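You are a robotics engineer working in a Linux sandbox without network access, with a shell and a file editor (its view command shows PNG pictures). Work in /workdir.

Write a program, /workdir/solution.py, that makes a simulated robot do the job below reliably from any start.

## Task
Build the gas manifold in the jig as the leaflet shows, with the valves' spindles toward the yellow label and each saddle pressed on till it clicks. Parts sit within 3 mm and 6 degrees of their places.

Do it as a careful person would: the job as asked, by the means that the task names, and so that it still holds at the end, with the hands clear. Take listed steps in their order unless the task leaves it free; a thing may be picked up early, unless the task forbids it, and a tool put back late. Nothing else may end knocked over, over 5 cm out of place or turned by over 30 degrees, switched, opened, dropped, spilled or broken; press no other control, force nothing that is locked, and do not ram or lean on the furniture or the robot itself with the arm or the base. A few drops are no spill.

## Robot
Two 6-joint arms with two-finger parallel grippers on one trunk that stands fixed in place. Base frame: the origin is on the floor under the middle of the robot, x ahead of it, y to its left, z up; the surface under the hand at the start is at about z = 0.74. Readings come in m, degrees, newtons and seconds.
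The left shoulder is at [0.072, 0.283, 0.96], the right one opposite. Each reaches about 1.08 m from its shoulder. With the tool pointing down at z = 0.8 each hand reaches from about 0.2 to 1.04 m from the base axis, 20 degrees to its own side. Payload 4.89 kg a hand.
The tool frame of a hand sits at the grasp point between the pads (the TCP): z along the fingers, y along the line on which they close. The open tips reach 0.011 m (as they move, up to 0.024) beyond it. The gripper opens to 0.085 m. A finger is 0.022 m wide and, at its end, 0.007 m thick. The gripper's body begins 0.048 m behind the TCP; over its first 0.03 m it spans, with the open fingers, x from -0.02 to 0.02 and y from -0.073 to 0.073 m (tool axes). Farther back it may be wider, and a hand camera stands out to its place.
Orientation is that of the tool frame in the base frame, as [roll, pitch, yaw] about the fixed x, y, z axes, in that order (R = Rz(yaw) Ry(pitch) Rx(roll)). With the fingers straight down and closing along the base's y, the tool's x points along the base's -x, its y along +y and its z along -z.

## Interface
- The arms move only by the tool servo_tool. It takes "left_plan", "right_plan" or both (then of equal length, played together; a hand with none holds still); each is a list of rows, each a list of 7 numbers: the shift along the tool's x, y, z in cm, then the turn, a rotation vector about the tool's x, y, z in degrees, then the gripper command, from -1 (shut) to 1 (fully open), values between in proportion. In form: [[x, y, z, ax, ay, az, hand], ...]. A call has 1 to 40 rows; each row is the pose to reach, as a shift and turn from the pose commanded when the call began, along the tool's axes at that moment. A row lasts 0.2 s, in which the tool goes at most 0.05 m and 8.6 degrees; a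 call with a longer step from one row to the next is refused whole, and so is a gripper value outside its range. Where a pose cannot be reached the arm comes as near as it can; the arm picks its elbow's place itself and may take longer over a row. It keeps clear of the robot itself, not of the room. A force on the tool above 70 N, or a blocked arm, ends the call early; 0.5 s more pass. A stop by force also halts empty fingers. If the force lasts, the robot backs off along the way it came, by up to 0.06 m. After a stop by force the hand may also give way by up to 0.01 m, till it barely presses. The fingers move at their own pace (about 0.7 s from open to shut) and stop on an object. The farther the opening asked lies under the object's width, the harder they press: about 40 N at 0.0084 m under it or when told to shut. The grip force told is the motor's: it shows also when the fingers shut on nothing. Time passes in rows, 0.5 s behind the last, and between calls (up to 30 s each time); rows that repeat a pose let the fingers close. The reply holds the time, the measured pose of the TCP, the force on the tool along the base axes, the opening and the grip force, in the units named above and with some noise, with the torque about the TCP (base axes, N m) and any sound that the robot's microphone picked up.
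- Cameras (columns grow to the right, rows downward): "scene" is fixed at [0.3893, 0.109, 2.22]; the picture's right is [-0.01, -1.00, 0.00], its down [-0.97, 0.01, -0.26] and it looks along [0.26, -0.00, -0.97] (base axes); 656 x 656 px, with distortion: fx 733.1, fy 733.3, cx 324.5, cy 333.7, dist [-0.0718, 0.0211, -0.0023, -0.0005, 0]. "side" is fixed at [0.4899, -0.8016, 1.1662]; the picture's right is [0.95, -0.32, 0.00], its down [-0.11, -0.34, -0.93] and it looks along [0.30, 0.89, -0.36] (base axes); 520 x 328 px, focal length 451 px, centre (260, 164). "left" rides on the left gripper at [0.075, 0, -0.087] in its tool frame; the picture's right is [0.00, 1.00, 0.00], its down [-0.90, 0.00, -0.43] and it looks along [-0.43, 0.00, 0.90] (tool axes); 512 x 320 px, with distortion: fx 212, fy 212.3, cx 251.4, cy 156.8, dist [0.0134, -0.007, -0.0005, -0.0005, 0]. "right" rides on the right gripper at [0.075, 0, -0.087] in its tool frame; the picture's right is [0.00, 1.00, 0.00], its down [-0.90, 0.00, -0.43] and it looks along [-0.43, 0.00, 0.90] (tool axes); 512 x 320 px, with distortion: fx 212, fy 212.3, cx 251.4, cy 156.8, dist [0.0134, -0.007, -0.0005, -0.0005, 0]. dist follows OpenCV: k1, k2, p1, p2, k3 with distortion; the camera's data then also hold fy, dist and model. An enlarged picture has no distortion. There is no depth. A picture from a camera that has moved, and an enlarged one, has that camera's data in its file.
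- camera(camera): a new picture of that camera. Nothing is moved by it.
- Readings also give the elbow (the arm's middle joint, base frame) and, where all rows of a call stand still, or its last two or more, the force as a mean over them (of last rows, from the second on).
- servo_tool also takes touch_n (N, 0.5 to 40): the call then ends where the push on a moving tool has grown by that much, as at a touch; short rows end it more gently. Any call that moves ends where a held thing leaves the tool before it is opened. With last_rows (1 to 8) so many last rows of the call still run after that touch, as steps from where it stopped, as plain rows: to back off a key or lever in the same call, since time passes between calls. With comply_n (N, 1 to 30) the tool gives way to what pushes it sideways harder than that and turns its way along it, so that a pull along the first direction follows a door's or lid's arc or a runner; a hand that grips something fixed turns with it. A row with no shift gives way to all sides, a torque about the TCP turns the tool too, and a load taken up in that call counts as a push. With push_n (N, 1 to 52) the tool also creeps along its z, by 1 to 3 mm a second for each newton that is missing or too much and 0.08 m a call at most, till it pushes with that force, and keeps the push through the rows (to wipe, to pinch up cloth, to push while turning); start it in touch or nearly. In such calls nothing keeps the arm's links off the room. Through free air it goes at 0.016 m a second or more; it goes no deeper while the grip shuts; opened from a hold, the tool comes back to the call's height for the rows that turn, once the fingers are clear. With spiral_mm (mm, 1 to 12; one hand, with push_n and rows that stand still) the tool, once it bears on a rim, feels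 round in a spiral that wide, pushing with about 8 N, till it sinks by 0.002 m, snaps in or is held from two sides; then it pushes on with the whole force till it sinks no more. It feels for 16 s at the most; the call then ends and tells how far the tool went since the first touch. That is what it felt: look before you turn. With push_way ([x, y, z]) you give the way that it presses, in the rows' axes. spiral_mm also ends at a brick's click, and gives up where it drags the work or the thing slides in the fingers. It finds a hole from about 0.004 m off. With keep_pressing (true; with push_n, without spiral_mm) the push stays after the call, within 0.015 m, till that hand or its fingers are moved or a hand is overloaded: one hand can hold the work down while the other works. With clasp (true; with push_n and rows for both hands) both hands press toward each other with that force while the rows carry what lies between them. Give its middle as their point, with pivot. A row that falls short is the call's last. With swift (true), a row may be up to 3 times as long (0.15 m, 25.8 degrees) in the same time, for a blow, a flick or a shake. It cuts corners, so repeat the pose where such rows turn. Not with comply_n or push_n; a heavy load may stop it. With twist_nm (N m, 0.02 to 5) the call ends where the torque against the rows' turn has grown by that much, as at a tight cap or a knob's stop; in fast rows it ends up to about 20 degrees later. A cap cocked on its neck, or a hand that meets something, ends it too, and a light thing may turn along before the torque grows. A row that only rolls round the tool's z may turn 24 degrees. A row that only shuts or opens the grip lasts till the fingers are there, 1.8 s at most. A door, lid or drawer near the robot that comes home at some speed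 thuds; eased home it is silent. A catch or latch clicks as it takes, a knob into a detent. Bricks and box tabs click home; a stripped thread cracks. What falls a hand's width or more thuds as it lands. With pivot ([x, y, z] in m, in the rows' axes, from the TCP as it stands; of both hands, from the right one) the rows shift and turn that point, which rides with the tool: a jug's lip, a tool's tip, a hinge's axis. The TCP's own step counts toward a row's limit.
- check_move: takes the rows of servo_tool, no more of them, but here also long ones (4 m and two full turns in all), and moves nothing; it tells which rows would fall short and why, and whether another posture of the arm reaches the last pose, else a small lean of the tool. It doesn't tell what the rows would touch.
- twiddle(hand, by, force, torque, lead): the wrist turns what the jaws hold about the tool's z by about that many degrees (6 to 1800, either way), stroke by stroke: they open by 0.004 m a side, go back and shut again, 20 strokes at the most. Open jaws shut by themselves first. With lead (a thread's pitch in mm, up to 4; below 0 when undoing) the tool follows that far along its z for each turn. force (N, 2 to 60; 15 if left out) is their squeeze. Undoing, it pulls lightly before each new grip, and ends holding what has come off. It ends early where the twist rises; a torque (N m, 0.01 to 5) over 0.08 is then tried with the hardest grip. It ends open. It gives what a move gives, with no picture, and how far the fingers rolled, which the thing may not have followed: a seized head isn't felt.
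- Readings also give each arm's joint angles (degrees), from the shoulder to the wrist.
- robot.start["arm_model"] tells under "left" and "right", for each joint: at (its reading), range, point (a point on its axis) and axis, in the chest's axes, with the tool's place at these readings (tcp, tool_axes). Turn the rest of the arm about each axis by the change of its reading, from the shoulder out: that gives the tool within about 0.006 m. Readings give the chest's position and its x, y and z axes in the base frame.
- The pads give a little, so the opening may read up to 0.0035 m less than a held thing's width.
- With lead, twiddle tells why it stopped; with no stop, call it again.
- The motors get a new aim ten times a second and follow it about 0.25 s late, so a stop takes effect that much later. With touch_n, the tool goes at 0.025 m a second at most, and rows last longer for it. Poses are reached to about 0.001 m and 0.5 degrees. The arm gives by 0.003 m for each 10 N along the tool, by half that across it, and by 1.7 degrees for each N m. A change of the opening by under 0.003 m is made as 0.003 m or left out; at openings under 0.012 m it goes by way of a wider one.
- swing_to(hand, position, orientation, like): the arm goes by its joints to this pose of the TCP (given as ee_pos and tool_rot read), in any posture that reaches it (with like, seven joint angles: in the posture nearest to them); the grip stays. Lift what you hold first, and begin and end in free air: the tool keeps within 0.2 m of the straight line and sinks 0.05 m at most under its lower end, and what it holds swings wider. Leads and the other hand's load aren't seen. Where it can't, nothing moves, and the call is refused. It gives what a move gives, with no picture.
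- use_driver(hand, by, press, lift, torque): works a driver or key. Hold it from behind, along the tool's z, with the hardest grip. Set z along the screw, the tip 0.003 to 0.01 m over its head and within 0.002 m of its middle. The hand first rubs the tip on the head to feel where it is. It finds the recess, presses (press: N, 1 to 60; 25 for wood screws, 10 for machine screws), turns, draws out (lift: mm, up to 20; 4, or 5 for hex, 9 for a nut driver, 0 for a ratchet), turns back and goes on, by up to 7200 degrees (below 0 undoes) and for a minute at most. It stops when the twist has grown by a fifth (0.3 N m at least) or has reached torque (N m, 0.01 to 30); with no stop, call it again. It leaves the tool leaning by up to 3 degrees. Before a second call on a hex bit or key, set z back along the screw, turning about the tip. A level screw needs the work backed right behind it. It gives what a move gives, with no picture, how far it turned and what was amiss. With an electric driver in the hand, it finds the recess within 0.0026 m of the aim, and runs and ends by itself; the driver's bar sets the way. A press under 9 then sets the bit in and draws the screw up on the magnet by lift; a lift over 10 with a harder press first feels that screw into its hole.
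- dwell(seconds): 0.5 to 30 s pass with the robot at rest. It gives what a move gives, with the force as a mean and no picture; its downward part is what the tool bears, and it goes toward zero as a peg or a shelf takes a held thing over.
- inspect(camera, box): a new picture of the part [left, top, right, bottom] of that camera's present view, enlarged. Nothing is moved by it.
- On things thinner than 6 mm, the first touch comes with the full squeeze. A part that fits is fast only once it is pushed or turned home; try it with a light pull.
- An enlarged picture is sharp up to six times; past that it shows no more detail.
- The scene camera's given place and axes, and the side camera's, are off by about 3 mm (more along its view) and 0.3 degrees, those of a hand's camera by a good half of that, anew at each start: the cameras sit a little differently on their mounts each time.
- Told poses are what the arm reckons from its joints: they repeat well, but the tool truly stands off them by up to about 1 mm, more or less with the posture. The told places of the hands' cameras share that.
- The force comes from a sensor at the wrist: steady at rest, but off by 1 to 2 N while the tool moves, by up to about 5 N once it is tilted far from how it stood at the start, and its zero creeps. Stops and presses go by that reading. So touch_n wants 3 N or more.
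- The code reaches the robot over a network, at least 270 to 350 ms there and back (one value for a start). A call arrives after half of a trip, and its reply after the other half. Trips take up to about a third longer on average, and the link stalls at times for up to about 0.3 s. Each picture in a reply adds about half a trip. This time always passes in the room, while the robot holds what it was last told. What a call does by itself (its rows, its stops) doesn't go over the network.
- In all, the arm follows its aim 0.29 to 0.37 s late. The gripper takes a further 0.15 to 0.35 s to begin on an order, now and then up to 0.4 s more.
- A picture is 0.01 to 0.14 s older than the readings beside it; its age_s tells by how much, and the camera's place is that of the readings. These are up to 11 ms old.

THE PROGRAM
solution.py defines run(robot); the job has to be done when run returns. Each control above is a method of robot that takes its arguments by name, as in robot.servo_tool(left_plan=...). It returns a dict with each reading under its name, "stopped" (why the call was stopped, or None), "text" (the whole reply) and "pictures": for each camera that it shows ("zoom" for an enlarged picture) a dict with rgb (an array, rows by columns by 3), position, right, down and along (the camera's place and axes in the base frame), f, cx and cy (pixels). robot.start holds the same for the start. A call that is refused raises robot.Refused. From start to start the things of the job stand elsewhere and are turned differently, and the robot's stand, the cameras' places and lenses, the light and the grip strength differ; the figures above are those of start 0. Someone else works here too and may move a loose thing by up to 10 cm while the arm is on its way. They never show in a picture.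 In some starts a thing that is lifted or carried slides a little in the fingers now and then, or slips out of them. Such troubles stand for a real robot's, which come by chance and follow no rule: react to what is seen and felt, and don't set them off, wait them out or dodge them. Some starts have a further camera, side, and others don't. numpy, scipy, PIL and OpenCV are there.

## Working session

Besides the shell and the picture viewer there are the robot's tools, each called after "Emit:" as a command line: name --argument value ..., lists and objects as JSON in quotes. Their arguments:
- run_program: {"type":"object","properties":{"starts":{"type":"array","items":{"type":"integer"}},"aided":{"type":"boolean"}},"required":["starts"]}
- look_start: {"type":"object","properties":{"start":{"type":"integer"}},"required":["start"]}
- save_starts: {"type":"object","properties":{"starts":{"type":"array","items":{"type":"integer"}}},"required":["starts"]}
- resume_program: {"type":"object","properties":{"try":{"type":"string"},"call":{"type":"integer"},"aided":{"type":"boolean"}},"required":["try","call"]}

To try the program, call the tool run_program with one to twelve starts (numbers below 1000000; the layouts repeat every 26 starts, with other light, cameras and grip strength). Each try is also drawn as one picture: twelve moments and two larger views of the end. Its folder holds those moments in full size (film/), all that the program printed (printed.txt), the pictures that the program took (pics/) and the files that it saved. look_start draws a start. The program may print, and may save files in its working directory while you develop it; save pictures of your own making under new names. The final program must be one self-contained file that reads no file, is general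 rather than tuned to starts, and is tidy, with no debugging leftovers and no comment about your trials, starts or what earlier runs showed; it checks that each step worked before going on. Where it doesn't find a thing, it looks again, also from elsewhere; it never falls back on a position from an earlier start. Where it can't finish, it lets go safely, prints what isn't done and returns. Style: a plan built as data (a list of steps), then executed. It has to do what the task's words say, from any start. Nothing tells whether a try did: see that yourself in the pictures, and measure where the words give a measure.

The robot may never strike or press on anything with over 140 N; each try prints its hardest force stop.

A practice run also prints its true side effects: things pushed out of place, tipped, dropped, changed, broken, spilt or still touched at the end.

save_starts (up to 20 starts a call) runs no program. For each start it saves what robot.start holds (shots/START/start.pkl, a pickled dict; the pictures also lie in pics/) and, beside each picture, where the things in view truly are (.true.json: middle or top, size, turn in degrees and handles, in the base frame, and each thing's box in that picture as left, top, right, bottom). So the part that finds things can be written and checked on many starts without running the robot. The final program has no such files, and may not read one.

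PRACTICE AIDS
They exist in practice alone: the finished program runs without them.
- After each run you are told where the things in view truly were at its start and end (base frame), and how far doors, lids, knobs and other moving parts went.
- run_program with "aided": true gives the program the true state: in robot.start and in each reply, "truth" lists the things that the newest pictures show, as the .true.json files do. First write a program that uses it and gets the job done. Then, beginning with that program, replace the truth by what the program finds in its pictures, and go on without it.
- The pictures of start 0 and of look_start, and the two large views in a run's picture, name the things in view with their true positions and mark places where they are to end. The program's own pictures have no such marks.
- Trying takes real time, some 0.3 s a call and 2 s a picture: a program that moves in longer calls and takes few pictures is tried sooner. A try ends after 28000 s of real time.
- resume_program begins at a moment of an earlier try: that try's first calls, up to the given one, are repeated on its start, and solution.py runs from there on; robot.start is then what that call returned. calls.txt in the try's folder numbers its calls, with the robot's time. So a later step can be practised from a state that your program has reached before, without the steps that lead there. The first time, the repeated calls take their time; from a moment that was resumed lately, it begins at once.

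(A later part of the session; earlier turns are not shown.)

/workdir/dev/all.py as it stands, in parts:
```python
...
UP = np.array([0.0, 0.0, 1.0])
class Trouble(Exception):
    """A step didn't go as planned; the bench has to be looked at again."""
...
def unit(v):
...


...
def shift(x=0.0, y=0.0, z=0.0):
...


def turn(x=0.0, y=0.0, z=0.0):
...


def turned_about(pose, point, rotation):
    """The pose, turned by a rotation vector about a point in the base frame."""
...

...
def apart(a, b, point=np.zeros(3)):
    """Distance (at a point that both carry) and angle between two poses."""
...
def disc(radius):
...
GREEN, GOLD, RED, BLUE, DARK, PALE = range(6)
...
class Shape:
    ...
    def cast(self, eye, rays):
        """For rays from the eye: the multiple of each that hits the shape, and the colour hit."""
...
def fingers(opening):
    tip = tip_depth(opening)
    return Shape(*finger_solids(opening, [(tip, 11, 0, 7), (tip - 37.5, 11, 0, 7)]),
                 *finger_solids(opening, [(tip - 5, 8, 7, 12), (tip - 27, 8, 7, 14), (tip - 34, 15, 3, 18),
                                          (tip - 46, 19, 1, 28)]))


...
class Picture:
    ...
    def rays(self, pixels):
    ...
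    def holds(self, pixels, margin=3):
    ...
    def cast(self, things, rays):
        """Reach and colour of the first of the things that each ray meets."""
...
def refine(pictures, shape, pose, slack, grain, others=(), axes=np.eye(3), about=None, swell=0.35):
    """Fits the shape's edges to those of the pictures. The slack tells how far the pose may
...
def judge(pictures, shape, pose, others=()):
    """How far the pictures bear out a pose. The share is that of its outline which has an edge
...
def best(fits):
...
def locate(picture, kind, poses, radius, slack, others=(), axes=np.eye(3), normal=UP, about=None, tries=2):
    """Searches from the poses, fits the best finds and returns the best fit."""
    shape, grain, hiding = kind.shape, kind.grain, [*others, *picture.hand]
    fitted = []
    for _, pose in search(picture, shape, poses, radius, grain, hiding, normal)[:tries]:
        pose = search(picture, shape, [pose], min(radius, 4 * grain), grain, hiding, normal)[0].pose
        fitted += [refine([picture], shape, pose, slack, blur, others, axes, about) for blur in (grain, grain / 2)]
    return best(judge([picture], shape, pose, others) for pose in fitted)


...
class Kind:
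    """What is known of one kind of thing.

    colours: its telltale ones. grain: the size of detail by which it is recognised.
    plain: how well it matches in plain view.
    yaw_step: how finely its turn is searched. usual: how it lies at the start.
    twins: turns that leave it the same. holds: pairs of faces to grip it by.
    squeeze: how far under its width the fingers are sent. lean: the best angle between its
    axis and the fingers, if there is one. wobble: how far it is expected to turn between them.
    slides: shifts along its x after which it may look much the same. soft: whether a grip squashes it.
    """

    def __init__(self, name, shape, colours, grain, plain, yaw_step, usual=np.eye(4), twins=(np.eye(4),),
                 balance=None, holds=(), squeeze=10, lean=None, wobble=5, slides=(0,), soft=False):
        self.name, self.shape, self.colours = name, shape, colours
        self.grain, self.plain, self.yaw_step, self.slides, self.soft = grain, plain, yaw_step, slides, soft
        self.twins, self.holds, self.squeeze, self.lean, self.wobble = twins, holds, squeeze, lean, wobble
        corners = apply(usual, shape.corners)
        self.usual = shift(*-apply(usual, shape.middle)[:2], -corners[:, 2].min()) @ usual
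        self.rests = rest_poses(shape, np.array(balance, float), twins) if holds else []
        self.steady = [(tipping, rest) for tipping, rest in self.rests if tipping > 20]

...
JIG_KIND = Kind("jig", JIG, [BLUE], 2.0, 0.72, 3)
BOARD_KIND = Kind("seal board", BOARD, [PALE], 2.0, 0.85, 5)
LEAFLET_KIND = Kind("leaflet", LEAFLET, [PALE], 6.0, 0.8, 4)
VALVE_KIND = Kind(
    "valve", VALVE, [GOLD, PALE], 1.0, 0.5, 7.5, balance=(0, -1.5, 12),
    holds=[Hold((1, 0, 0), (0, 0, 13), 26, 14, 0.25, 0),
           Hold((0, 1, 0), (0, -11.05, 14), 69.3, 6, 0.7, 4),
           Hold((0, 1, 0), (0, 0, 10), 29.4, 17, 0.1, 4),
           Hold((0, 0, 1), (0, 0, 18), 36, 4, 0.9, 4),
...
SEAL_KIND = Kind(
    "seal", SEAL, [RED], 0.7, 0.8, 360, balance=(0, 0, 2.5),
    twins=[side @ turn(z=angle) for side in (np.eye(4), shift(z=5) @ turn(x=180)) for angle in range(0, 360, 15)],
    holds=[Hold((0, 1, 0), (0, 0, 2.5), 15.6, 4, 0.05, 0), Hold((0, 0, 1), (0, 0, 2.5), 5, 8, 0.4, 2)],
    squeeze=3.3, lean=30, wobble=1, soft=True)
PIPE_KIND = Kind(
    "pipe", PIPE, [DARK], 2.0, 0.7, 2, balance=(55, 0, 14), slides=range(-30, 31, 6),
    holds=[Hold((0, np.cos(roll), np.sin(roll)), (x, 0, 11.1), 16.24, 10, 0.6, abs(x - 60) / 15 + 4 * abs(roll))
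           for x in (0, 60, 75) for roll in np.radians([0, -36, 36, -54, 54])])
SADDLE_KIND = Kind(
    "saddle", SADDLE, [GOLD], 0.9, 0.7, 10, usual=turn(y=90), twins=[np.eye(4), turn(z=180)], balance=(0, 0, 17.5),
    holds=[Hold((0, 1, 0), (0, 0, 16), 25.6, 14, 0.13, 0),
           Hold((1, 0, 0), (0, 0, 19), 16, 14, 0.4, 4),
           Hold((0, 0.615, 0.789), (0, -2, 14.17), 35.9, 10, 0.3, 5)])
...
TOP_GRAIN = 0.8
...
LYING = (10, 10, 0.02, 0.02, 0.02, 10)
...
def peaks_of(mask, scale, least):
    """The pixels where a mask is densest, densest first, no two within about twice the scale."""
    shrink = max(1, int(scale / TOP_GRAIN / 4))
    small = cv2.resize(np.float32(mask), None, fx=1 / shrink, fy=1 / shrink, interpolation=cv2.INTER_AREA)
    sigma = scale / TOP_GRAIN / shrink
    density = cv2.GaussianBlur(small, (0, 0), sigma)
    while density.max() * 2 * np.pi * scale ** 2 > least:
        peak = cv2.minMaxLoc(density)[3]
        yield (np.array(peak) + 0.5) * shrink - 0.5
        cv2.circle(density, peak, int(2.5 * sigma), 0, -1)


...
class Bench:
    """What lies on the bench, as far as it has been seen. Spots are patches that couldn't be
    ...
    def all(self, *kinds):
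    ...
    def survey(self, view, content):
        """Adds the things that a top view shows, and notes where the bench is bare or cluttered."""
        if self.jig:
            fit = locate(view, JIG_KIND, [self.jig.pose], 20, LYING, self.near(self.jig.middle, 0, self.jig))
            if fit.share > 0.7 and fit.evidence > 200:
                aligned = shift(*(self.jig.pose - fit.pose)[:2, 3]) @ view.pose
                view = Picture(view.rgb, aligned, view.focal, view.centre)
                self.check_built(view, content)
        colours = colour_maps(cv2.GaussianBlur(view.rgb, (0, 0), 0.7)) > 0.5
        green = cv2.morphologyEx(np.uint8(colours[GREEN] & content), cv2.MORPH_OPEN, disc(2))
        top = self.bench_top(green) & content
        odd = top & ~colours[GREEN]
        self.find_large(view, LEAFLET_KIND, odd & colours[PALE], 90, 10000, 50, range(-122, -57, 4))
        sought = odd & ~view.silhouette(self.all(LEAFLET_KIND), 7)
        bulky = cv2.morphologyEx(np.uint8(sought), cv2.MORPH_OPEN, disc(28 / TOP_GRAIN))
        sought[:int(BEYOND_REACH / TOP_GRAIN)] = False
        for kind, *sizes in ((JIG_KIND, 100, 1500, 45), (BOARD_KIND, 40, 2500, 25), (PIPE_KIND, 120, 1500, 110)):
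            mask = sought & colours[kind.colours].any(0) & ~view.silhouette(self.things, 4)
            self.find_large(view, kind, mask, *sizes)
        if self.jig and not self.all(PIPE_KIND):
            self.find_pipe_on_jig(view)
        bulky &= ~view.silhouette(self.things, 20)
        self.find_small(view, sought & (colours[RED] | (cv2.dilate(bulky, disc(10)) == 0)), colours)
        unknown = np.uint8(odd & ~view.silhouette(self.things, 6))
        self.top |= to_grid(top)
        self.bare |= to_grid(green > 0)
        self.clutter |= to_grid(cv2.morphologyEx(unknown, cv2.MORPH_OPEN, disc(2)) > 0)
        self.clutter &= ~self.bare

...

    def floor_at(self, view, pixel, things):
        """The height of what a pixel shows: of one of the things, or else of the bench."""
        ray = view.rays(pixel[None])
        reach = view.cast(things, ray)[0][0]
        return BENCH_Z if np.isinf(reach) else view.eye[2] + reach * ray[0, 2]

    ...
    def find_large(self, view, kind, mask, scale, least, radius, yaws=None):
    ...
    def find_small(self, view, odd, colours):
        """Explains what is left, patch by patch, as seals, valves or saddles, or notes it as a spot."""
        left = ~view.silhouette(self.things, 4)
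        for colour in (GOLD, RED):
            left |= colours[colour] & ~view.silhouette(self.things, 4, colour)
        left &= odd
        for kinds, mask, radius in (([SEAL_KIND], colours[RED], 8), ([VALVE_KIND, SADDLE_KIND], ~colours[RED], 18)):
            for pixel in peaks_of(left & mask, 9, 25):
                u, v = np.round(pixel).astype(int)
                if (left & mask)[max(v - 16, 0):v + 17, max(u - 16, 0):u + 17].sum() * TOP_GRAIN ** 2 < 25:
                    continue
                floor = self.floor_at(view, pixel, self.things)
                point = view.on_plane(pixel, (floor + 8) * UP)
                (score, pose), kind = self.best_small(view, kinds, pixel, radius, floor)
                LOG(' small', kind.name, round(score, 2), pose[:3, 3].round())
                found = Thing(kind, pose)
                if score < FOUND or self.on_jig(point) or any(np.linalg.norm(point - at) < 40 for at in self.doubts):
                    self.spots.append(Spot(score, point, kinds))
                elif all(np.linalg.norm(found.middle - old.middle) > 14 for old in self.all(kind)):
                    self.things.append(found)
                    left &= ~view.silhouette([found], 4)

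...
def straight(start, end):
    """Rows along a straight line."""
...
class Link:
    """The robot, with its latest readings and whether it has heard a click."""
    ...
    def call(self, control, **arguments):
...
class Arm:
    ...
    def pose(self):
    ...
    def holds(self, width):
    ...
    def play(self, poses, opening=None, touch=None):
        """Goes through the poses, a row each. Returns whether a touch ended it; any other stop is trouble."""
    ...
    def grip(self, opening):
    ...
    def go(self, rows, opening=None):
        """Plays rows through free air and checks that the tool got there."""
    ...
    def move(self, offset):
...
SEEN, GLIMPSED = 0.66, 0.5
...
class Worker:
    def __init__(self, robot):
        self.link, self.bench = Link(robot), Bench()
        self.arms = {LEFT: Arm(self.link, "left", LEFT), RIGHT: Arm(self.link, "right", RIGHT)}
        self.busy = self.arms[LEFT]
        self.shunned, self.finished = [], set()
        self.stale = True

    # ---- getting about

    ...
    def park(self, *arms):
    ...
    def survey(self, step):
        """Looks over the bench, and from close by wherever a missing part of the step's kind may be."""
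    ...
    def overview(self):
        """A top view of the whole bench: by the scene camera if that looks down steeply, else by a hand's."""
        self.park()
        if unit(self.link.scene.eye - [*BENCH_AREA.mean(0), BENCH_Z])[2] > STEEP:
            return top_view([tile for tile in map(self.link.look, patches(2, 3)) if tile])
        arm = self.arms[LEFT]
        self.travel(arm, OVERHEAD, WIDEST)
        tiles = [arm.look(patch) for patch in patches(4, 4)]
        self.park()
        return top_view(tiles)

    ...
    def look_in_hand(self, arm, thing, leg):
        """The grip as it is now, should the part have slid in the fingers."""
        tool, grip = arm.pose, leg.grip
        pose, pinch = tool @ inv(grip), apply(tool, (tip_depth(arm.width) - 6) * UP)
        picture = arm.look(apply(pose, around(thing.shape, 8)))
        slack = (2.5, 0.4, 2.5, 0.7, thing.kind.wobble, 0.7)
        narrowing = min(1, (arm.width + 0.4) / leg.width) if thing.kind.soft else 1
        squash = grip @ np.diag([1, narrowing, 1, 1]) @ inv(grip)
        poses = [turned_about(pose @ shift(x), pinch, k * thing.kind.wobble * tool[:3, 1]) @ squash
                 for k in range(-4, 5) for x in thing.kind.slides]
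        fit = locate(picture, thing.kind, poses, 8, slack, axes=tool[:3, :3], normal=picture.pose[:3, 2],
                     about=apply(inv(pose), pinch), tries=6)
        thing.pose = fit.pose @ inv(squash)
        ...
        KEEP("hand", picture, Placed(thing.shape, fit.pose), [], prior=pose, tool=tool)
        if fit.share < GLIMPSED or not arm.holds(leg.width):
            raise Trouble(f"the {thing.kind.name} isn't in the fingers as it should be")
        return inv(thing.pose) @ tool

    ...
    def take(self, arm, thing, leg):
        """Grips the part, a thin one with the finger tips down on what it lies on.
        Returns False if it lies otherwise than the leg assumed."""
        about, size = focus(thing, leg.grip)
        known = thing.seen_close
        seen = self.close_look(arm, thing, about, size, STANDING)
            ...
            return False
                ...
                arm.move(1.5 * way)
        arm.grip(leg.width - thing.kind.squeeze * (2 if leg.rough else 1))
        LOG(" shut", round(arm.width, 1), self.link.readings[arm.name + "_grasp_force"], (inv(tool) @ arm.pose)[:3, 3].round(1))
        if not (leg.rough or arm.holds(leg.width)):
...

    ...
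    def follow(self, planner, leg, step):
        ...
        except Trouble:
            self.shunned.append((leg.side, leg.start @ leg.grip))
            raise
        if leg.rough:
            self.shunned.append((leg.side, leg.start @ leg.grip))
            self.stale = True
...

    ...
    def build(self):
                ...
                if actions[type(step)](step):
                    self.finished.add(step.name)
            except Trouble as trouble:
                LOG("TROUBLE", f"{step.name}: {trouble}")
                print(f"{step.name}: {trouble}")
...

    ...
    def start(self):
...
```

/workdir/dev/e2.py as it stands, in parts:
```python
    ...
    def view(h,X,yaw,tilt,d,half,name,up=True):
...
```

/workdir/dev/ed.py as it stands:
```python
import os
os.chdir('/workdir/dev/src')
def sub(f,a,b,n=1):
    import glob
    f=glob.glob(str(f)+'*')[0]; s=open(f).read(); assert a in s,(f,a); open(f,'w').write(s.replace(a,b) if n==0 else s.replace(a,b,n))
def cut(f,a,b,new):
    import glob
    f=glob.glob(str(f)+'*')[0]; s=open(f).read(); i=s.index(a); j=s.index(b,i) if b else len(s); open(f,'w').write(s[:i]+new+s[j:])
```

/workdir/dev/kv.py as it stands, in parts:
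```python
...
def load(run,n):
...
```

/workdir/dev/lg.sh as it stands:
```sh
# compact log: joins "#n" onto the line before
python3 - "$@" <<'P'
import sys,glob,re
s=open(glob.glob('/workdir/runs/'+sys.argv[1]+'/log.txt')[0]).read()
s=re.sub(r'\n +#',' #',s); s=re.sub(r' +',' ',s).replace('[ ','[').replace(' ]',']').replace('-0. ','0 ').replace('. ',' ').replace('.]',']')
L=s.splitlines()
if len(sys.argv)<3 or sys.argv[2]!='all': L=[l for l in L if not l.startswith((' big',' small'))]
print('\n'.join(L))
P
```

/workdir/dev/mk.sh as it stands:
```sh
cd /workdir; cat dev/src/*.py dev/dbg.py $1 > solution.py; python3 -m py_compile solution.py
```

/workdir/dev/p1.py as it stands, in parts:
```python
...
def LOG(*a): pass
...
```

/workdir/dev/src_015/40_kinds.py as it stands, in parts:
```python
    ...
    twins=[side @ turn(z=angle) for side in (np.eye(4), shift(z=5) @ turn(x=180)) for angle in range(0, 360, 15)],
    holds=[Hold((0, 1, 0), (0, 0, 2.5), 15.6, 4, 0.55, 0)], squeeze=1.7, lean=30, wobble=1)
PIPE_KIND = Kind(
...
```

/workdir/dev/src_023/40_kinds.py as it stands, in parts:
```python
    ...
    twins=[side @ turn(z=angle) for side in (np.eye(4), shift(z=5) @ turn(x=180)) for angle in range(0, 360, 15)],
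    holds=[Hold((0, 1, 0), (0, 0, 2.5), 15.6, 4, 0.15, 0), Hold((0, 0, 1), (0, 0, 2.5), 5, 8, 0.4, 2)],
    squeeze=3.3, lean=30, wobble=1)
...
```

```bash
cd /workdir && cat > dev/seals.sh <<'E'
for r in /workdir/runs/$1*; do r=${r##*/}; echo -n "$r "; sh /workdir/dev/lg.sh $r | awk '/^LEG/{p=($0~/seal/); if(p) printf "| t%d ",$3} p&&/shut/{printf "%s/%s ",$2,$3} p&&/left the tool/&&/!!/{printf "LOST "} p&&/TROUBLE/&&!/left the/{printf "TR "}'; echo; done
E
sh dev/seals.sh 033; sh dev/seals.sh 031_start79;  sh dev/seals.sh 031_start85;  sh dev/seals.sh 031_start63
```

```text
033_start63 | t257 14.8/0.9 | t303 15.2/3.3 | t343 15.2/3.0 LOST | t404 14.8/2.5 | t451 15.6/4.5 
033_start79 | t310 15.7/5.2 | t357 15.1/2.9 | t395 14.8/2.0 | t427 14.8/2.1 
033_start85 | t142 15.2/1.8 | t186 15.2/3.5 | t229 14.8/2.7 | t256 14.0/1.3 
031_start79 | t179 13.2/2.0 TR | t244 14.8/8.2 LOST | t316 15.7/9.6 LOST | t376 12.9/2.9 | t440 12.9/1.9 | t478 12.3/0.0 TR | t532 12.9/2.8 LOST | t655 11.5/2.7 | t683 14.8/7.2 | t806 LOST | t904 TR | t999 10.9/2.8 | t1053 11.5/3.3 
031_start85 | t148 14.8/9.9 | t194 12.9/2.2 TR | t249 12.9/2.1 | t292 12.5/3.0 TR | t328 15.6/9.8 | t372 11.7/3.0 
031_start63 | t194 13.1/2.1 | t240 14.8/6.6 LOST | t281 14.8/7.1 LOST | t339 12.7/1.4 | t388 13.1/1.1 
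```

```bash
cd /workdir && cat > dev/t_seal.py <<'E'
def _li(self,robot):
    self.robot,self.readings,self.clicked=robot,robot.start,False
Link.__init__=_li
def run(robot):
    link=Link(robot)
    link.readings=link.call('dwell',seconds=0.5)
    robot.start.setdefault('pictures',{})
    for n in ('left','right'):
        if n not in robot.start['pictures']: robot.start['pictures'][n]=link.call('camera',camera=n)['pictures'][n]
    arm=Arm(link,'right',RIGHT); arm.opening=27.6
    def seals():
        T=link.call('camera',camera='right').get('truth') or []
        return [np.array(t['centre'])*1000 for t in T if t['name']=='valve seal']
    c0=min(seals(),key=lambda c:abs(c[1]+292)); rel=shift(*-c0*[1,1,0])@arm.pose; z0=c0[2]; c=c0
    rng=np.random.default_rng(1); res={}; arm.move(45*UP)
    for i in range(60):
        cmd=(13.9,12.3,13.1)[i%3]
        S=[s for s in seals() if abs(s[2]-z0)<1.5]
        if not S: break
        c=min(S,key=lambda s:np.linalg.norm(s-c)); tool=shift(*c*[1,1,0])@rel
        tool=turned_about(tool,c,rng.uniform(-10,10)*UP)
        out=''
        try:
            arm.go(straight(arm.pose,shift(z=45)@tool)+straight(shift(z=45)@tool,shift(z=8)@tool)+[shift(z=4)@tool,tool],27.6)
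            arm.grip(cmd); out='%.1f/%.0f'%(arm.width,link.readings['right_grasp_force'])
            arm.play([shift(z=r)@arm.pose for r in range(3,16,3)],touch=9); arm.move(30*UP); up=arm.pose
            far=shift(-60,-60,20)@turned_about(up,c,25*UP)
            arm.go(straight(up,far)+straight(far,up))
            if not any(np.linalg.norm(s-c-45*UP)<5 for s in seals()): raise Trouble('gone')
            arm.play([shift(z=z)@tool for z in (25,10,5,2,0.3,0.3)]); arm.grip(27.6); arm.move(45*UP)
        except Trouble as t:
            out+=' LOST#%d(%s)'%(i,str(t)[:16]); arm.play([arm.pose]*2,27.6); arm.go(straight(arm.pose,shift(z=45)@tool))
        res.setdefault(cmd,[]).append(out)
    for k,v in res.items(): print(k,*v)
E
sh dev/mk.sh dev/t_seal.py
```

```text
(no output)
```

Emit:
resume_program --try "031_start85" --call 80 --aided true

```text
start 85: the program ran to its end; ended at 1109 s after 583 calls; force stops 0; side effects: none; picture: runs/034_start85/film.png
truly, at the start (base frame, m): short manifold pipe middle [0.734, 0.01, 0.769], turned -92.0 degrees; clip-on valve middle [1.036, 0.279, 0.758], turned -19.0 degrees; valve seal middle [0.839, -0.291, 0.762], turned -75.0 degrees; clip-on valve middle [0.97, 0.411, 0.758], turned 14.0 degrees; valve seal middle [0.85, -0.332, 0.762], turned -75.0 degrees; clip-on valve middle [0.922, 0.269, 0.758], turned -112.0 degrees; valve seal middle [0.861, -0.372, 0.762], turned -75.0 degrees; clip-on valve middle [0.91, 0.153, 0.758], turned -64.0 degrees; valve seal middle [0.872, -0.413, 0.762], turned -75.0 degrees; spring saddle middle [0.666, -0.237, 0.748], turned -113.0 degrees; spring saddle middle [0.663, -0.062, 0.748], turned -106.0 degrees; spring saddle middle [0.771, -0.42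, 0.748], turned -139.0 degrees; spring saddle middle [0.999, -0.343, 0.748], turned -75.0 degrees
truly, at the end (base frame, m): short manifold pipe middle [0.734, 0.01, 0.769], turned -92.0 degrees; clip-on valve middle [0.818, -0.113, 0.774], turned -90.0 degrees; valve seal middle [0.867, -0.315, 0.752], turned 147.0 degrees; clip-on valve middle [0.819, -0.038, 0.774], turned -90.0 degrees; valve seal middle [0.887, -0.332, 0.752], turned -59.0 degrees; clip-on valve middle [0.819, 0.037, 0.774], turned -90.0 degrees; valve seal middle [0.804, -0.384, 0.742], turned -118.0 degrees; clip-on valve middle [0.819, 0.112, 0.774], turned -90.0 degrees; valve seal middle [0.899, -0.398, 0.762], turned -60.0 degrees; spring saddle middle [0.666, -0.237, 0.748], turned -113.0 degrees; spring saddle middle [0.663, -0.062, 0.748], turned -106.0 degrees; spring saddle middle [0.771, -0.42, 0.748], turned -139.0 degrees; spring saddle middle [0.999, -0.343, 0.748], turned -75.0 degrees; seal board middle [0.885, -0.337, 0.751], turned -78.0 degrees; supply pack middle [1.19, -0.43, 0.77], turned -89.0 degrees; leaflet middle [1.128, -0.012, 0.873], turned -105.0 degrees
13.9  LOST#0(stopped in row 2) 15.2/5 15.6/5 15.2/4 14.8/1 14.0/1 14.8/3 14.8/1 14.4/0 14.8/2 14.0/1 14.0/0 14.8/4 14.4/2 14.8/2 15.2/3 14.4/1 LOST#48(gone) 15.6/6 15.2/3 14.8/2
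12.3 14.8/11 15.2/11 12.5/2 14.8/10 12.5/2 15.2/12 14.8/9 14.8/9 12.1/2 14.8/10 14.8/10 12.9/2 15.2/10 15.2/10 12.5/6 14.4/7 LOST#46(stopped in row 4) 14.8/9 15.2/10 14.8/10 15.6/10
13.1  LOST#2(stopped in row 2) 15.2/7 14.8/5 14.8/6 13.7/1 14.8/5 15.2/8 15.6/8 12.1/2 15.6/8 13.7/0 15.2/9 13.7/1 15.2/8 LOST#41(stopped in row 9) 15.2/8 15.6/8 14.8/6  LOST#53(stopped in row 2) 15.6/8 14.8/5
```

```bash
cd /workdir
ls runs/031_start63/k*.pkl | tail -3; python3 dev/kv.py 031_start63 a 1 1100 38; cat dev/p4.py; head -20 dev/p1.py
```

```text
runs/031_start63/k048.pkl
runs/031_start63/k049.pkl
runs/031_start63/k050.pkl
import sys
A=sys.argv[1:]; sys.argv=['x']
exec(open('/workdir/dev/p1.py').read())
for s in A:
    r,n=s.split(':'); run=r[:3]+'_start'+r[3:]; d=load('/workdir/runs/'+run,n)
    b=bench_of(run,1); b.bare|=b.top&~b.clutter
    if d['thing']:
        far=[t for t in b.things if t.kind in (LEAFLET_KIND,BOARD_KIND)]+[t for t in b.all(PIPE_KIND) if not any(o.shape is PIPE for o in d['O'])]
        b.things=far+[Thing(KS[o.shape],o.pose) for o in d['O'] if KS[o.shape] not in (LEAFLET_KIND,BOARD_KIND)]
        b.things.append(Thing(KS[d['T'].shape],d['T'].pose))
    else: b.things=[Thing(KS[o.shape],o.pose) for o in d['O']]
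    t=b.things[-1]; t0=time.time()
    goal=b.jig.pose@shift(NESTS[3],0,{VALVE:16,SEAL:46,SADDLE:37.5}[t.shape])
    for o in b.things: o.built=o is not t and o.middle[2]>770 and o.kind not in (JIG_KIND,LEAFLET_KIND)
    pl=plan_leg(b,[t],goal,[],True)
    print(s,t.kind.name,t.middle.round(),end=' ')
    if pl:
        p,leg=pl; print('%.1f'%leg.cost,leg.side,leg.width,leg.rough,leg.end[:3,3].round(),t.pose[2,:3].round(1),leg.end[2,:3].round(1),(leg.start@leg.grip)[:3,2].round(1),(leg.end@leg.grip)[:3,2].round(1),'closing',leg.grip[:3,1].round(2),'%.0fs'%(time.time()-t0))
    else: print('none','%.0fs'%(time.time()-t0))
if 'dbg' in sys.argv or len(A)==1:
    thing=t; skin = apply(thing.pose, thing.shape.skin(1.5)) - thing.middle
    print(yaw_of(t.pose),t.pose[:3,2].round(2))
    found=[]
    for family, lean in enumerate(LEANS):
        points = skin @ lean[:3, :3]
        for aside, depth in itertools.product(range(-15, 16, 5), range(-15, 13, 3)):
            caught = points[(abs(points[:, 0] - aside) < 10) & (points[:, 2] < depth - 1)]
            if len(caught) > 0.1 * len(points) and 12 < np.ptp(caught[:, 1]) < 66:
                low, high = caught[:, 1].min(), caught[:, 1].max()
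                width = 3 * np.ceil((high - low) / 3)
                found.append((shift(*thing.middle) @ lean @ shift(aside, (low + high) / 2, depth - tip_depth(width)),width))
    tools,W=map(np.array,zip(*found)); R=Relief(b,t); R2=Relief(b)
    h1=np.full(len(W),np.inf);h2=h1.copy()
    for w in np.unique(W): i=W==w; h1[i]=R.hand_costs(tools[i],w,GAP); h2[i]=R2.hand_costs(tools[i],w+GAP,0)
    for side in SIDES:
        j,l=posture(side,tools); r=joint_room(j); r2=joint_room(posture(side,shift(z=HOVER)@tools)[0]); c=R.arm_room(l)
        f=np.isfinite
        print(side,len(W),f(h1).sum(),(f(h1)&f(h2)).sum(),'reach',(r>0).sum(),((r>0)&(r2>0)).sum(),((r>0)&(r2>0)&(c>0)).sum(),((r>0)&f(h1)).sum(),((r>0)&f(h1)&f(h2)).sum(),((r>0)&(r2>0)&f(h1)&f(h2)).sum(),((r>0)&(r2>0)&(c>0)&f(h1)&f(h2)).sum())
    print(len(rough_legs(b,t,[])))
import sys
a=sys.argv[1:]; sys.argv=['x']; __name__='z'
exec(open('/workdir/dev/kv.py').read())
def LOG(*a): pass
KS={K.shape:K for K in (VALVE_KIND,SADDLE_KIND,SEAL_KIND,PIPE_KIND,JIG_KIND,BOARD_KIND,LEAFLET_KIND)}
def bench_of(run,n):
    d=load(glob.glob('/workdir/runs/'+run)[0],n); b=Bench(); b.survey(d['pic'],d['content']); return b
if __name__=='z' and a and a[0]=='one':
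    b=bench_of(a[1],a[2])
    for t in b.things: print(t.kind.name,t.middle.round(),t.pose[2,:3].round(2))
    for t in b.all(VALVE_KIND):
        goal=b.jig.pose@shift(NESTS[3],0,16); t0=time.time(); p=Planner(b,t,goal,[],True)
        g=p.grips; ok=np.isfinite(p.take)
        print(len(g.costs),[(w,ok[:,g.widths==w].sum(1).tolist()) for w in np.unique(g.widths)],time.time()-t0)
        try: 
            p,leg=plan_leg(b,[t],goal,[],True); print(leg.cost,leg.width,leg.end[:3,3],leg.end[2,:3].round(1),time.time()-t0)
        except Trouble as e: print(e,time.time()-t0)
```

View /workdir/v/a.png

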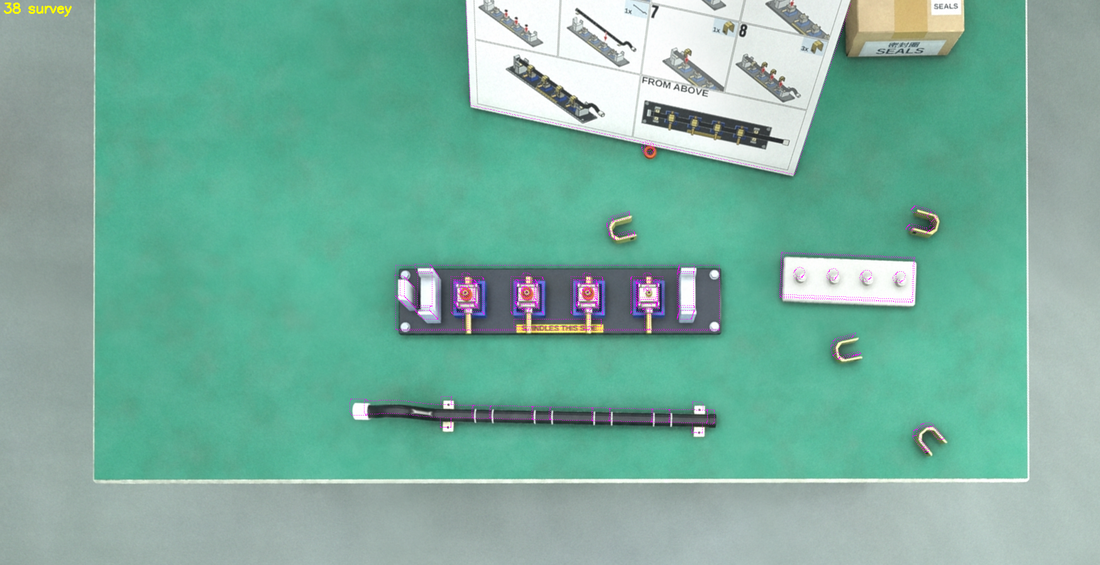

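```bash
cd /workdir && cp -r dev/src dev/src_031 && python3 - <<'P'
exec(open('/workdir/dev/ed.py').read())
# rivals
sub(30,'''    """Searches from the poses, fits the best finds and returns the best fit."""''','''    """Searches from the poses, fits the best finds and their look-alikes, and returns the best fit."""''')
sub(30,'''    return best(judge([picture], shape, pose, others) for pose in fitted)
''','''    fit = best(judge([picture], shape, pose, others) for pose in fitted)
    rivals = [refine([picture], shape, fit.pose @ rival, slack, grain, others, axes, about) for rival in kind.rivals]
    return best([fit, *(judge([picture], shape, pose, others) for pose in rivals)])
''')
sub(40,'''    slides: shifts along its x after which it may look much the same. soft: whether a grip squashes it.
''','''    slides, rivals: shifts along its x, and turns, after which it may look much the same.
    soft: whether a grip squashes it.
''')
sub(40,"wobble=5, slides=(0,), soft=False):","wobble=5, slides=(0,), rivals=(), soft=False):")
sub(40,'''        self.grain, self.plain, self.yaw_step, self.slides, self.soft = grain, plain, yaw_step, slides, soft
        self.twins, self.holds, self.squeeze, self.lean, self.wobble = twins, holds, squeeze, lean, wobble
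''','''        self.grain, self.plain, self.yaw_step = grain, plain, yaw_step
        self.twins, self.slides, self.rivals = twins, slides, rivals
        self.holds, self.squeeze, self.lean, self.wobble, self.soft = holds, squeeze, lean, wobble, soft
''')
sub(40,'''7.5, balance=(0, -1.5, 12),
''','''7.5, balance=(0, -1.5, 12),
    rivals=[turn(z=angle) for angle in (90, 180, 270)],
''')
sub(40,"squeeze=3.3,","squeeze=1.7,")
sub(40,"15.6, 4, 0.05, 0)","15.6, 4, 0.15, 0)")
sub(20,"[(tip, 11, 0, 7), (tip - 37.5, 11, 0, 7)]","[(tip, 8.7, 0, 7), (tip - 2.3, 11, 0, 7), (tip - 37.5, 11, 0, 7)]")
sub(90,"if fit.share < GLIMPSED or not arm.holds(leg.width):","if fit.share < GLIMPSED or apart(thing.pose, pose)[1] > 45 or not arm.holds(leg.width):")
# firm grip after a miss
sub(90,"self.shunned, self.finished = [], set()","self.shunned, self.missed, self.finished = [], [], set()")
sub(90,'''        """Grips the part, a thin one with the finger tips down on what it lies on.
        Returns False''','''        """Grips the part: a thin one with the finger tips down on what it lies on, and harder
        where a grip has failed before. Returns False''')
sub(90,'''        arm.grip(leg.width - thing.kind.squeeze * (2 if leg.rough else 1))
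''','''        firm = leg.rough or any(apart(leg.start, start)[0] < 8 for start in self.missed)
        arm.grip(leg.width - thing.kind.squeeze * (2 if firm else 1))
''')
sub(90,'''            self.shunned.append((leg.side, leg.start @ leg.grip))
            raise
''','''            self.shunned.append((leg.side, leg.start @ leg.grip))
            self.missed.append(leg.start)
            raise
''')
# second opinion
sub(90,'''        """A top view of the whole bench: by the scene camera if that looks down steeply, else by a hand's."""
        self.park()
        if unit(''','''        """A top view of the whole bench: by the scene camera, unless that looks from too far aside
        or has misled, else by a hand's."""
        self.park()
        if not self.misled and unit(''')
sub(90,"        self.stale = True\n\n    # ---- getting about","        self.stale, self.misled = True, False\n\n    # ---- getting about")
sub(90,'''                self.stale = True
                with suppress(Trouble):''','''                self.stale, self.misled = True, troubles[step.name, str(trouble)] % 2 == 0
                with suppress(Trouble):''')
sub(90,'''                    self.finished.add(step.name)
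''','''                    self.finished.add(step.name)
                    self.misled = False
''')
# survey
sub(50,"density = cv2.GaussianBlur(small, (0, 0), sigma)","density = cv2.GaussianBlur(small, (0, 0), sigma, borderType=cv2.BORDER_CONSTANT)")
sub(50,'''        self.find_large(view, LEAFLET_KIND, odd & colours[PALE], 90, 10000, 50, range(-122, -57, 4))
''','''        for leaflet in self.all(LEAFLET_KIND):
            fit = locate(view, LEAFLET_KIND, [leaflet.pose], 30, LYING)
            LOG(' leaflet', round(fit.share, 2), round(fit.evidence), (fit.pose - leaflet.pose)[:2, 3].round(1))
            if fit.share > 0.5 and fit.evidence > 200:
                leaflet.pose = fit.pose
        self.find_large(view, LEAFLET_KIND, odd & colours[PALE], 90, 8000, 110, range(-122, -57, 4))
''')
sub(50,'''        bulky = cv2.morphologyEx(np.uint8(sought), cv2.MORPH_OPEN, disc(28 / TOP_GRAIN))
''','''        bulky, huge = (cv2.morphologyEx(np.uint8(sought), cv2.MORPH_OPEN, disc(radius / TOP_GRAIN))
                       for radius in (28, 65))
        sought &= huge == 0
''')
sub(50,"floor = self.floor_at(view, pixel, self.things)","floor = self.floor_at(view, pixel)")
sub(50,'''    def floor_at(self, view, pixel, things):
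        """The height of what a pixel shows: of one of the things, or else of the bench."""
        ray = view.rays(pixel[None])
        reach = view.cast(things, ray)[0][0]
''','''    def floor_at(self, view, pixel):
        """The height of what a pixel shows: of a thing that a part can lie on, or else of the bench."""
        ray = view.rays(pixel[None])
        reach = view.cast([thing for thing in self.things if thing.built or not thing.kind.holds], ray)[0][0]
''')
P
cat > dev/s4.py <<'E'
# survey regression on logged first surveys: s4.py PART NPARTS [runs]
import sys
A=sys.argv[1:]; sys.argv=['x']
exec(open('/workdir/dev/p1.py').read())
import json
def truth(n):
    for m in range(n%26,200,26):
        fs=glob.glob(f'/workdir/shots/{m}/pics/*.true.json')
        T={}
        for f in fs:
            for t in json.load(open(f))['things']: T[t['name'],tuple(t['centre'])]=t
        if sum('valve'==k[0].split()[-1] for k in T)==4 and sum('saddle' in k[0] for k in T)==4 and sum('valve seal'==k[0] for k in T)==4: return list(T.values())
runs=sorted(r for r in glob.glob('/workdir/runs/0*') if int(r.split('/')[-1][:3])>=17 and glob.glob(r+'/k001.pkl'))
runs=list({r.split('start')[1]:r for r in runs}.values())
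if A[2:]: runs=[r for r in runs if r.split('start')[1] in A[2:]]
OFF=dict(valve=0,saddle=0)
for r in runs[int(A[0])::int(A[1])]:
    d=load(r,1)
    if d['name']!='survey': continue
    n=int(r.split('start')[1]); t0=time.time(); b=Bench(); b.survey(d['pic'],d['content']); T=truth(n); bad=[]; worst=0
    for K,c in((JIG_KIND,1),(LEAFLET_KIND,1),(BOARD_KIND,1),(PIPE_KIND,1),(VALVE_KIND,4),(SEAL_KIND,4),(SADDLE_KIND,4)):
        if len(b.all(K))!=c: bad.append((K.name,len(b.all(K))))
        for t in b.all(K) if c==4 else ():
            u=min((u for u in T if u['name'].split()[-1]==K.name),key=lambda u:np.linalg.norm(np.array(u['centre'])*1000-t.middle))
            e=np.array(u['centre'])*1000-t.middle; worst=max(worst,np.linalg.norm(e[:2]))
            dy=(np.degrees(np.arctan2(t.pose[1,0],t.pose[0,0]))-u['yaw']+180)%360-180
            if abs(e[2])>2.5 or K is VALVE_KIND and abs(dy)>6: bad.append((K.name,e.round().tolist(),round(dy)))
    print(n,'%.0fs'%(time.time()-t0),'e%.0f'%worst,'sp%d'%len(b.spots),*bad,end=' | ',flush=True)
E
timeout 500 python3 dev/s4.py 0 1 61 80 63
```

```text
61 16s e12 sp3 | 63 13s e8 sp0 | 80 26s e20 sp11 ('valve', 5) ('valve', [-17.0, -10.0, -0.0], 180) | 
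```

```bash
cd /workdir && ls dev dev/src && wc -l dev/src/* && cat dev/mk.sh dev/final.sh dev/s4.py
```

```text
dev:
P1.json
P2.json
P3.json
all.py
base0.py
c1.py
c2.py
c3.py
c4.py
c5.py
cams.py
dbg.py
e1.py
e2.py
e3.py
e4.py
e5.py
ed.py
final.sh
fit0.py
good014.py
inject.py
kv.py
lg.sh
lib.py
m1.py
m2.py
m3.py
m4.py
mk.sh
p1.py
p2.py
p3.py
p4.py
p5.py
p6.py
p7.py
p8.py
q1.py
q2.py
q3.py
q4.py
s1.py
s2.py
s3.py
s4.py
seals.sh
show.py
src
src_015
src_023
src_031
t1.py
t2.py
t3.py
t4.py
t5.py
t_drag.py
t_seal.py
t_sq.py
var.py
z1.py
z10.py
z2.py
z3.py
z4.py
z5.py
z6.py
z7.py
z8.py
z9.py

dev/src:
10_geometry.py
20_shapes.py
30_vision.py
40_kinds.py
50_bench.py
60_reach.py
70_planner.py
80_arm.py
90_work.py
    80 dev/src/10_geometry.py
   210 dev/src/20_shapes.py
   280 dev/src/30_vision.py
   143 dev/src/40_kinds.py
   245 dev/src/50_bench.py
   100 dev/src/60_reach.py
   353 dev/src/70_planner.py
   133 dev/src/80_arm.py
   507 dev/src/90_work.py
  2051 total
cd /workdir; cat dev/src/*.py dev/dbg.py $1 > solution.py; python3 -m py_compile solution.py
cd /workdir
python3 - <<'P'
import glob,re,ast
s=''.join(open(f).read() for f in sorted(glob.glob('dev/src/*.py')))
s='\n'.join(l for l in s.split('\n') if not re.match(r'\s*(LOG|KEEP)\(',l)).rstrip()+'\n'
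s=re.sub(r'\n{4,}','\n\n\n',s)
open('solution.py','w').write(s)
tree=ast.parse(s)
assert 'LOG' not in s and 'KEEP' not in s
for n,l in enumerate(s.split('\n'),1):
    if len(l)>120: print('long',n,len(l),l.strip()[:60])
names=[n.id for n in ast.walk(tree) if isinstance(n,ast.Name) and isinstance(n.ctx,ast.Load)]+[n.attr for n in ast.walk(tree) if isinstance(n,ast.Attribute) and isinstance(n.ctx,ast.Load)]
for f in ast.walk(tree):
    if isinstance(f,(ast.FunctionDef,ast.ClassDef)) and f.name not in names and f.name not in('run','__init__'): print('unused def',f.name)
    if isinstance(f,ast.FunctionDef):
        L={n.id for n in ast.walk(f) if isinstance(n,ast.Name) and isinstance(n.ctx,ast.Load)}
        for v in {n.id for n in ast.walk(f) if isinstance(n,ast.Name) and isinstance(n.ctx,ast.Store)}|{a.arg for a in f.args.args}:
            if v not in L and v not in('_','self'): print('unused var',f.name,v)
    if isinstance(f,ast.Attribute) and isinstance(f.ctx,ast.Store) and f.attr not in names: print('unused attr',f.attr)
for a in tree.body:
    if isinstance(a,ast.Assign):
        for n in ast.walk(a):
            if isinstance(n,ast.Name) and isinstance(n.ctx,ast.Store) and n.id not in names: print('unused const',n.id)
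print(len(s.split('\n')),'lines')
P
# survey regression on logged first surveys: s4.py PART NPARTS [runs]
import sys
A=sys.argv[1:]; sys.argv=['x']
exec(open('/workdir/dev/p1.py').read())
import json
def truth(n):
    for m in range(n%26,200,26):
        fs=glob.glob(f'/workdir/shots/{m}/pics/*.true.json')
        T={}
        for f in fs:
            for t in json.load(open(f))['things']: T[t['name'],tuple(t['centre'])]=t
        if sum('valve'==k[0].split()[-1] for k in T)==4 and sum('saddle' in k[0] for k in T)==4 and sum('valve seal'==k[0] for k in T)==4: return list(T.values())
runs=sorted(r for r in glob.glob('/workdir/runs/0*') if int(r.split('/')[-1][:3])>=17 and glob.glob(r+'/k001.pkl'))
runs=list({r.split('start')[1]:r for r in runs}.values())
if A[2:]: runs=[r for r in runs if r.split('start')[1] in A[2:]]
OFF=dict(valve=0,saddle=0)
for r in runs[int(A[0])::int(A[1])]:
    d=load(r,1)
    if d['name']!='survey': continue
    n=int(r.split('start')[1]); t0=time.time(); b=Bench(); b.survey(d['pic'],d['content']); T=truth(n); bad=[]; worst=0
    for K,c in((JIG_KIND,1),(LEAFLET_KIND,1),(BOARD_KIND,1),(PIPE_KIND,1),(VALVE_KIND,4),(SEAL_KIND,4),(SADDLE_KIND,4)):
        if len(b.all(K))!=c: bad.append((K.name,len(b.all(K))))
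        for t in b.all(K) if c==4 else ():
            u=min((u for u in T if u['name'].split()[-1]==K.name),key=lambda u:np.linalg.norm(np.array(u['centre'])*1000-t.middle))
            e=np.array(u['centre'])*1000-t.middle; worst=max(worst,np.linalg.norm(e[:2]))
            dy=(np.degrees(np.arctan2(t.pose[1,0],t.pose[0,0]))-u['yaw']+180)%360-180
            if abs(e[2])>2.5 or K is VALVE_KIND and abs(dy)>6: bad.append((K.name,e.round().tolist(),round(dy)))
    print(n,'%.0fs'%(time.time()-t0),'e%.0f'%worst,'sp%d'%len(b.spots),*bad,end=' | ',flush=True)
```

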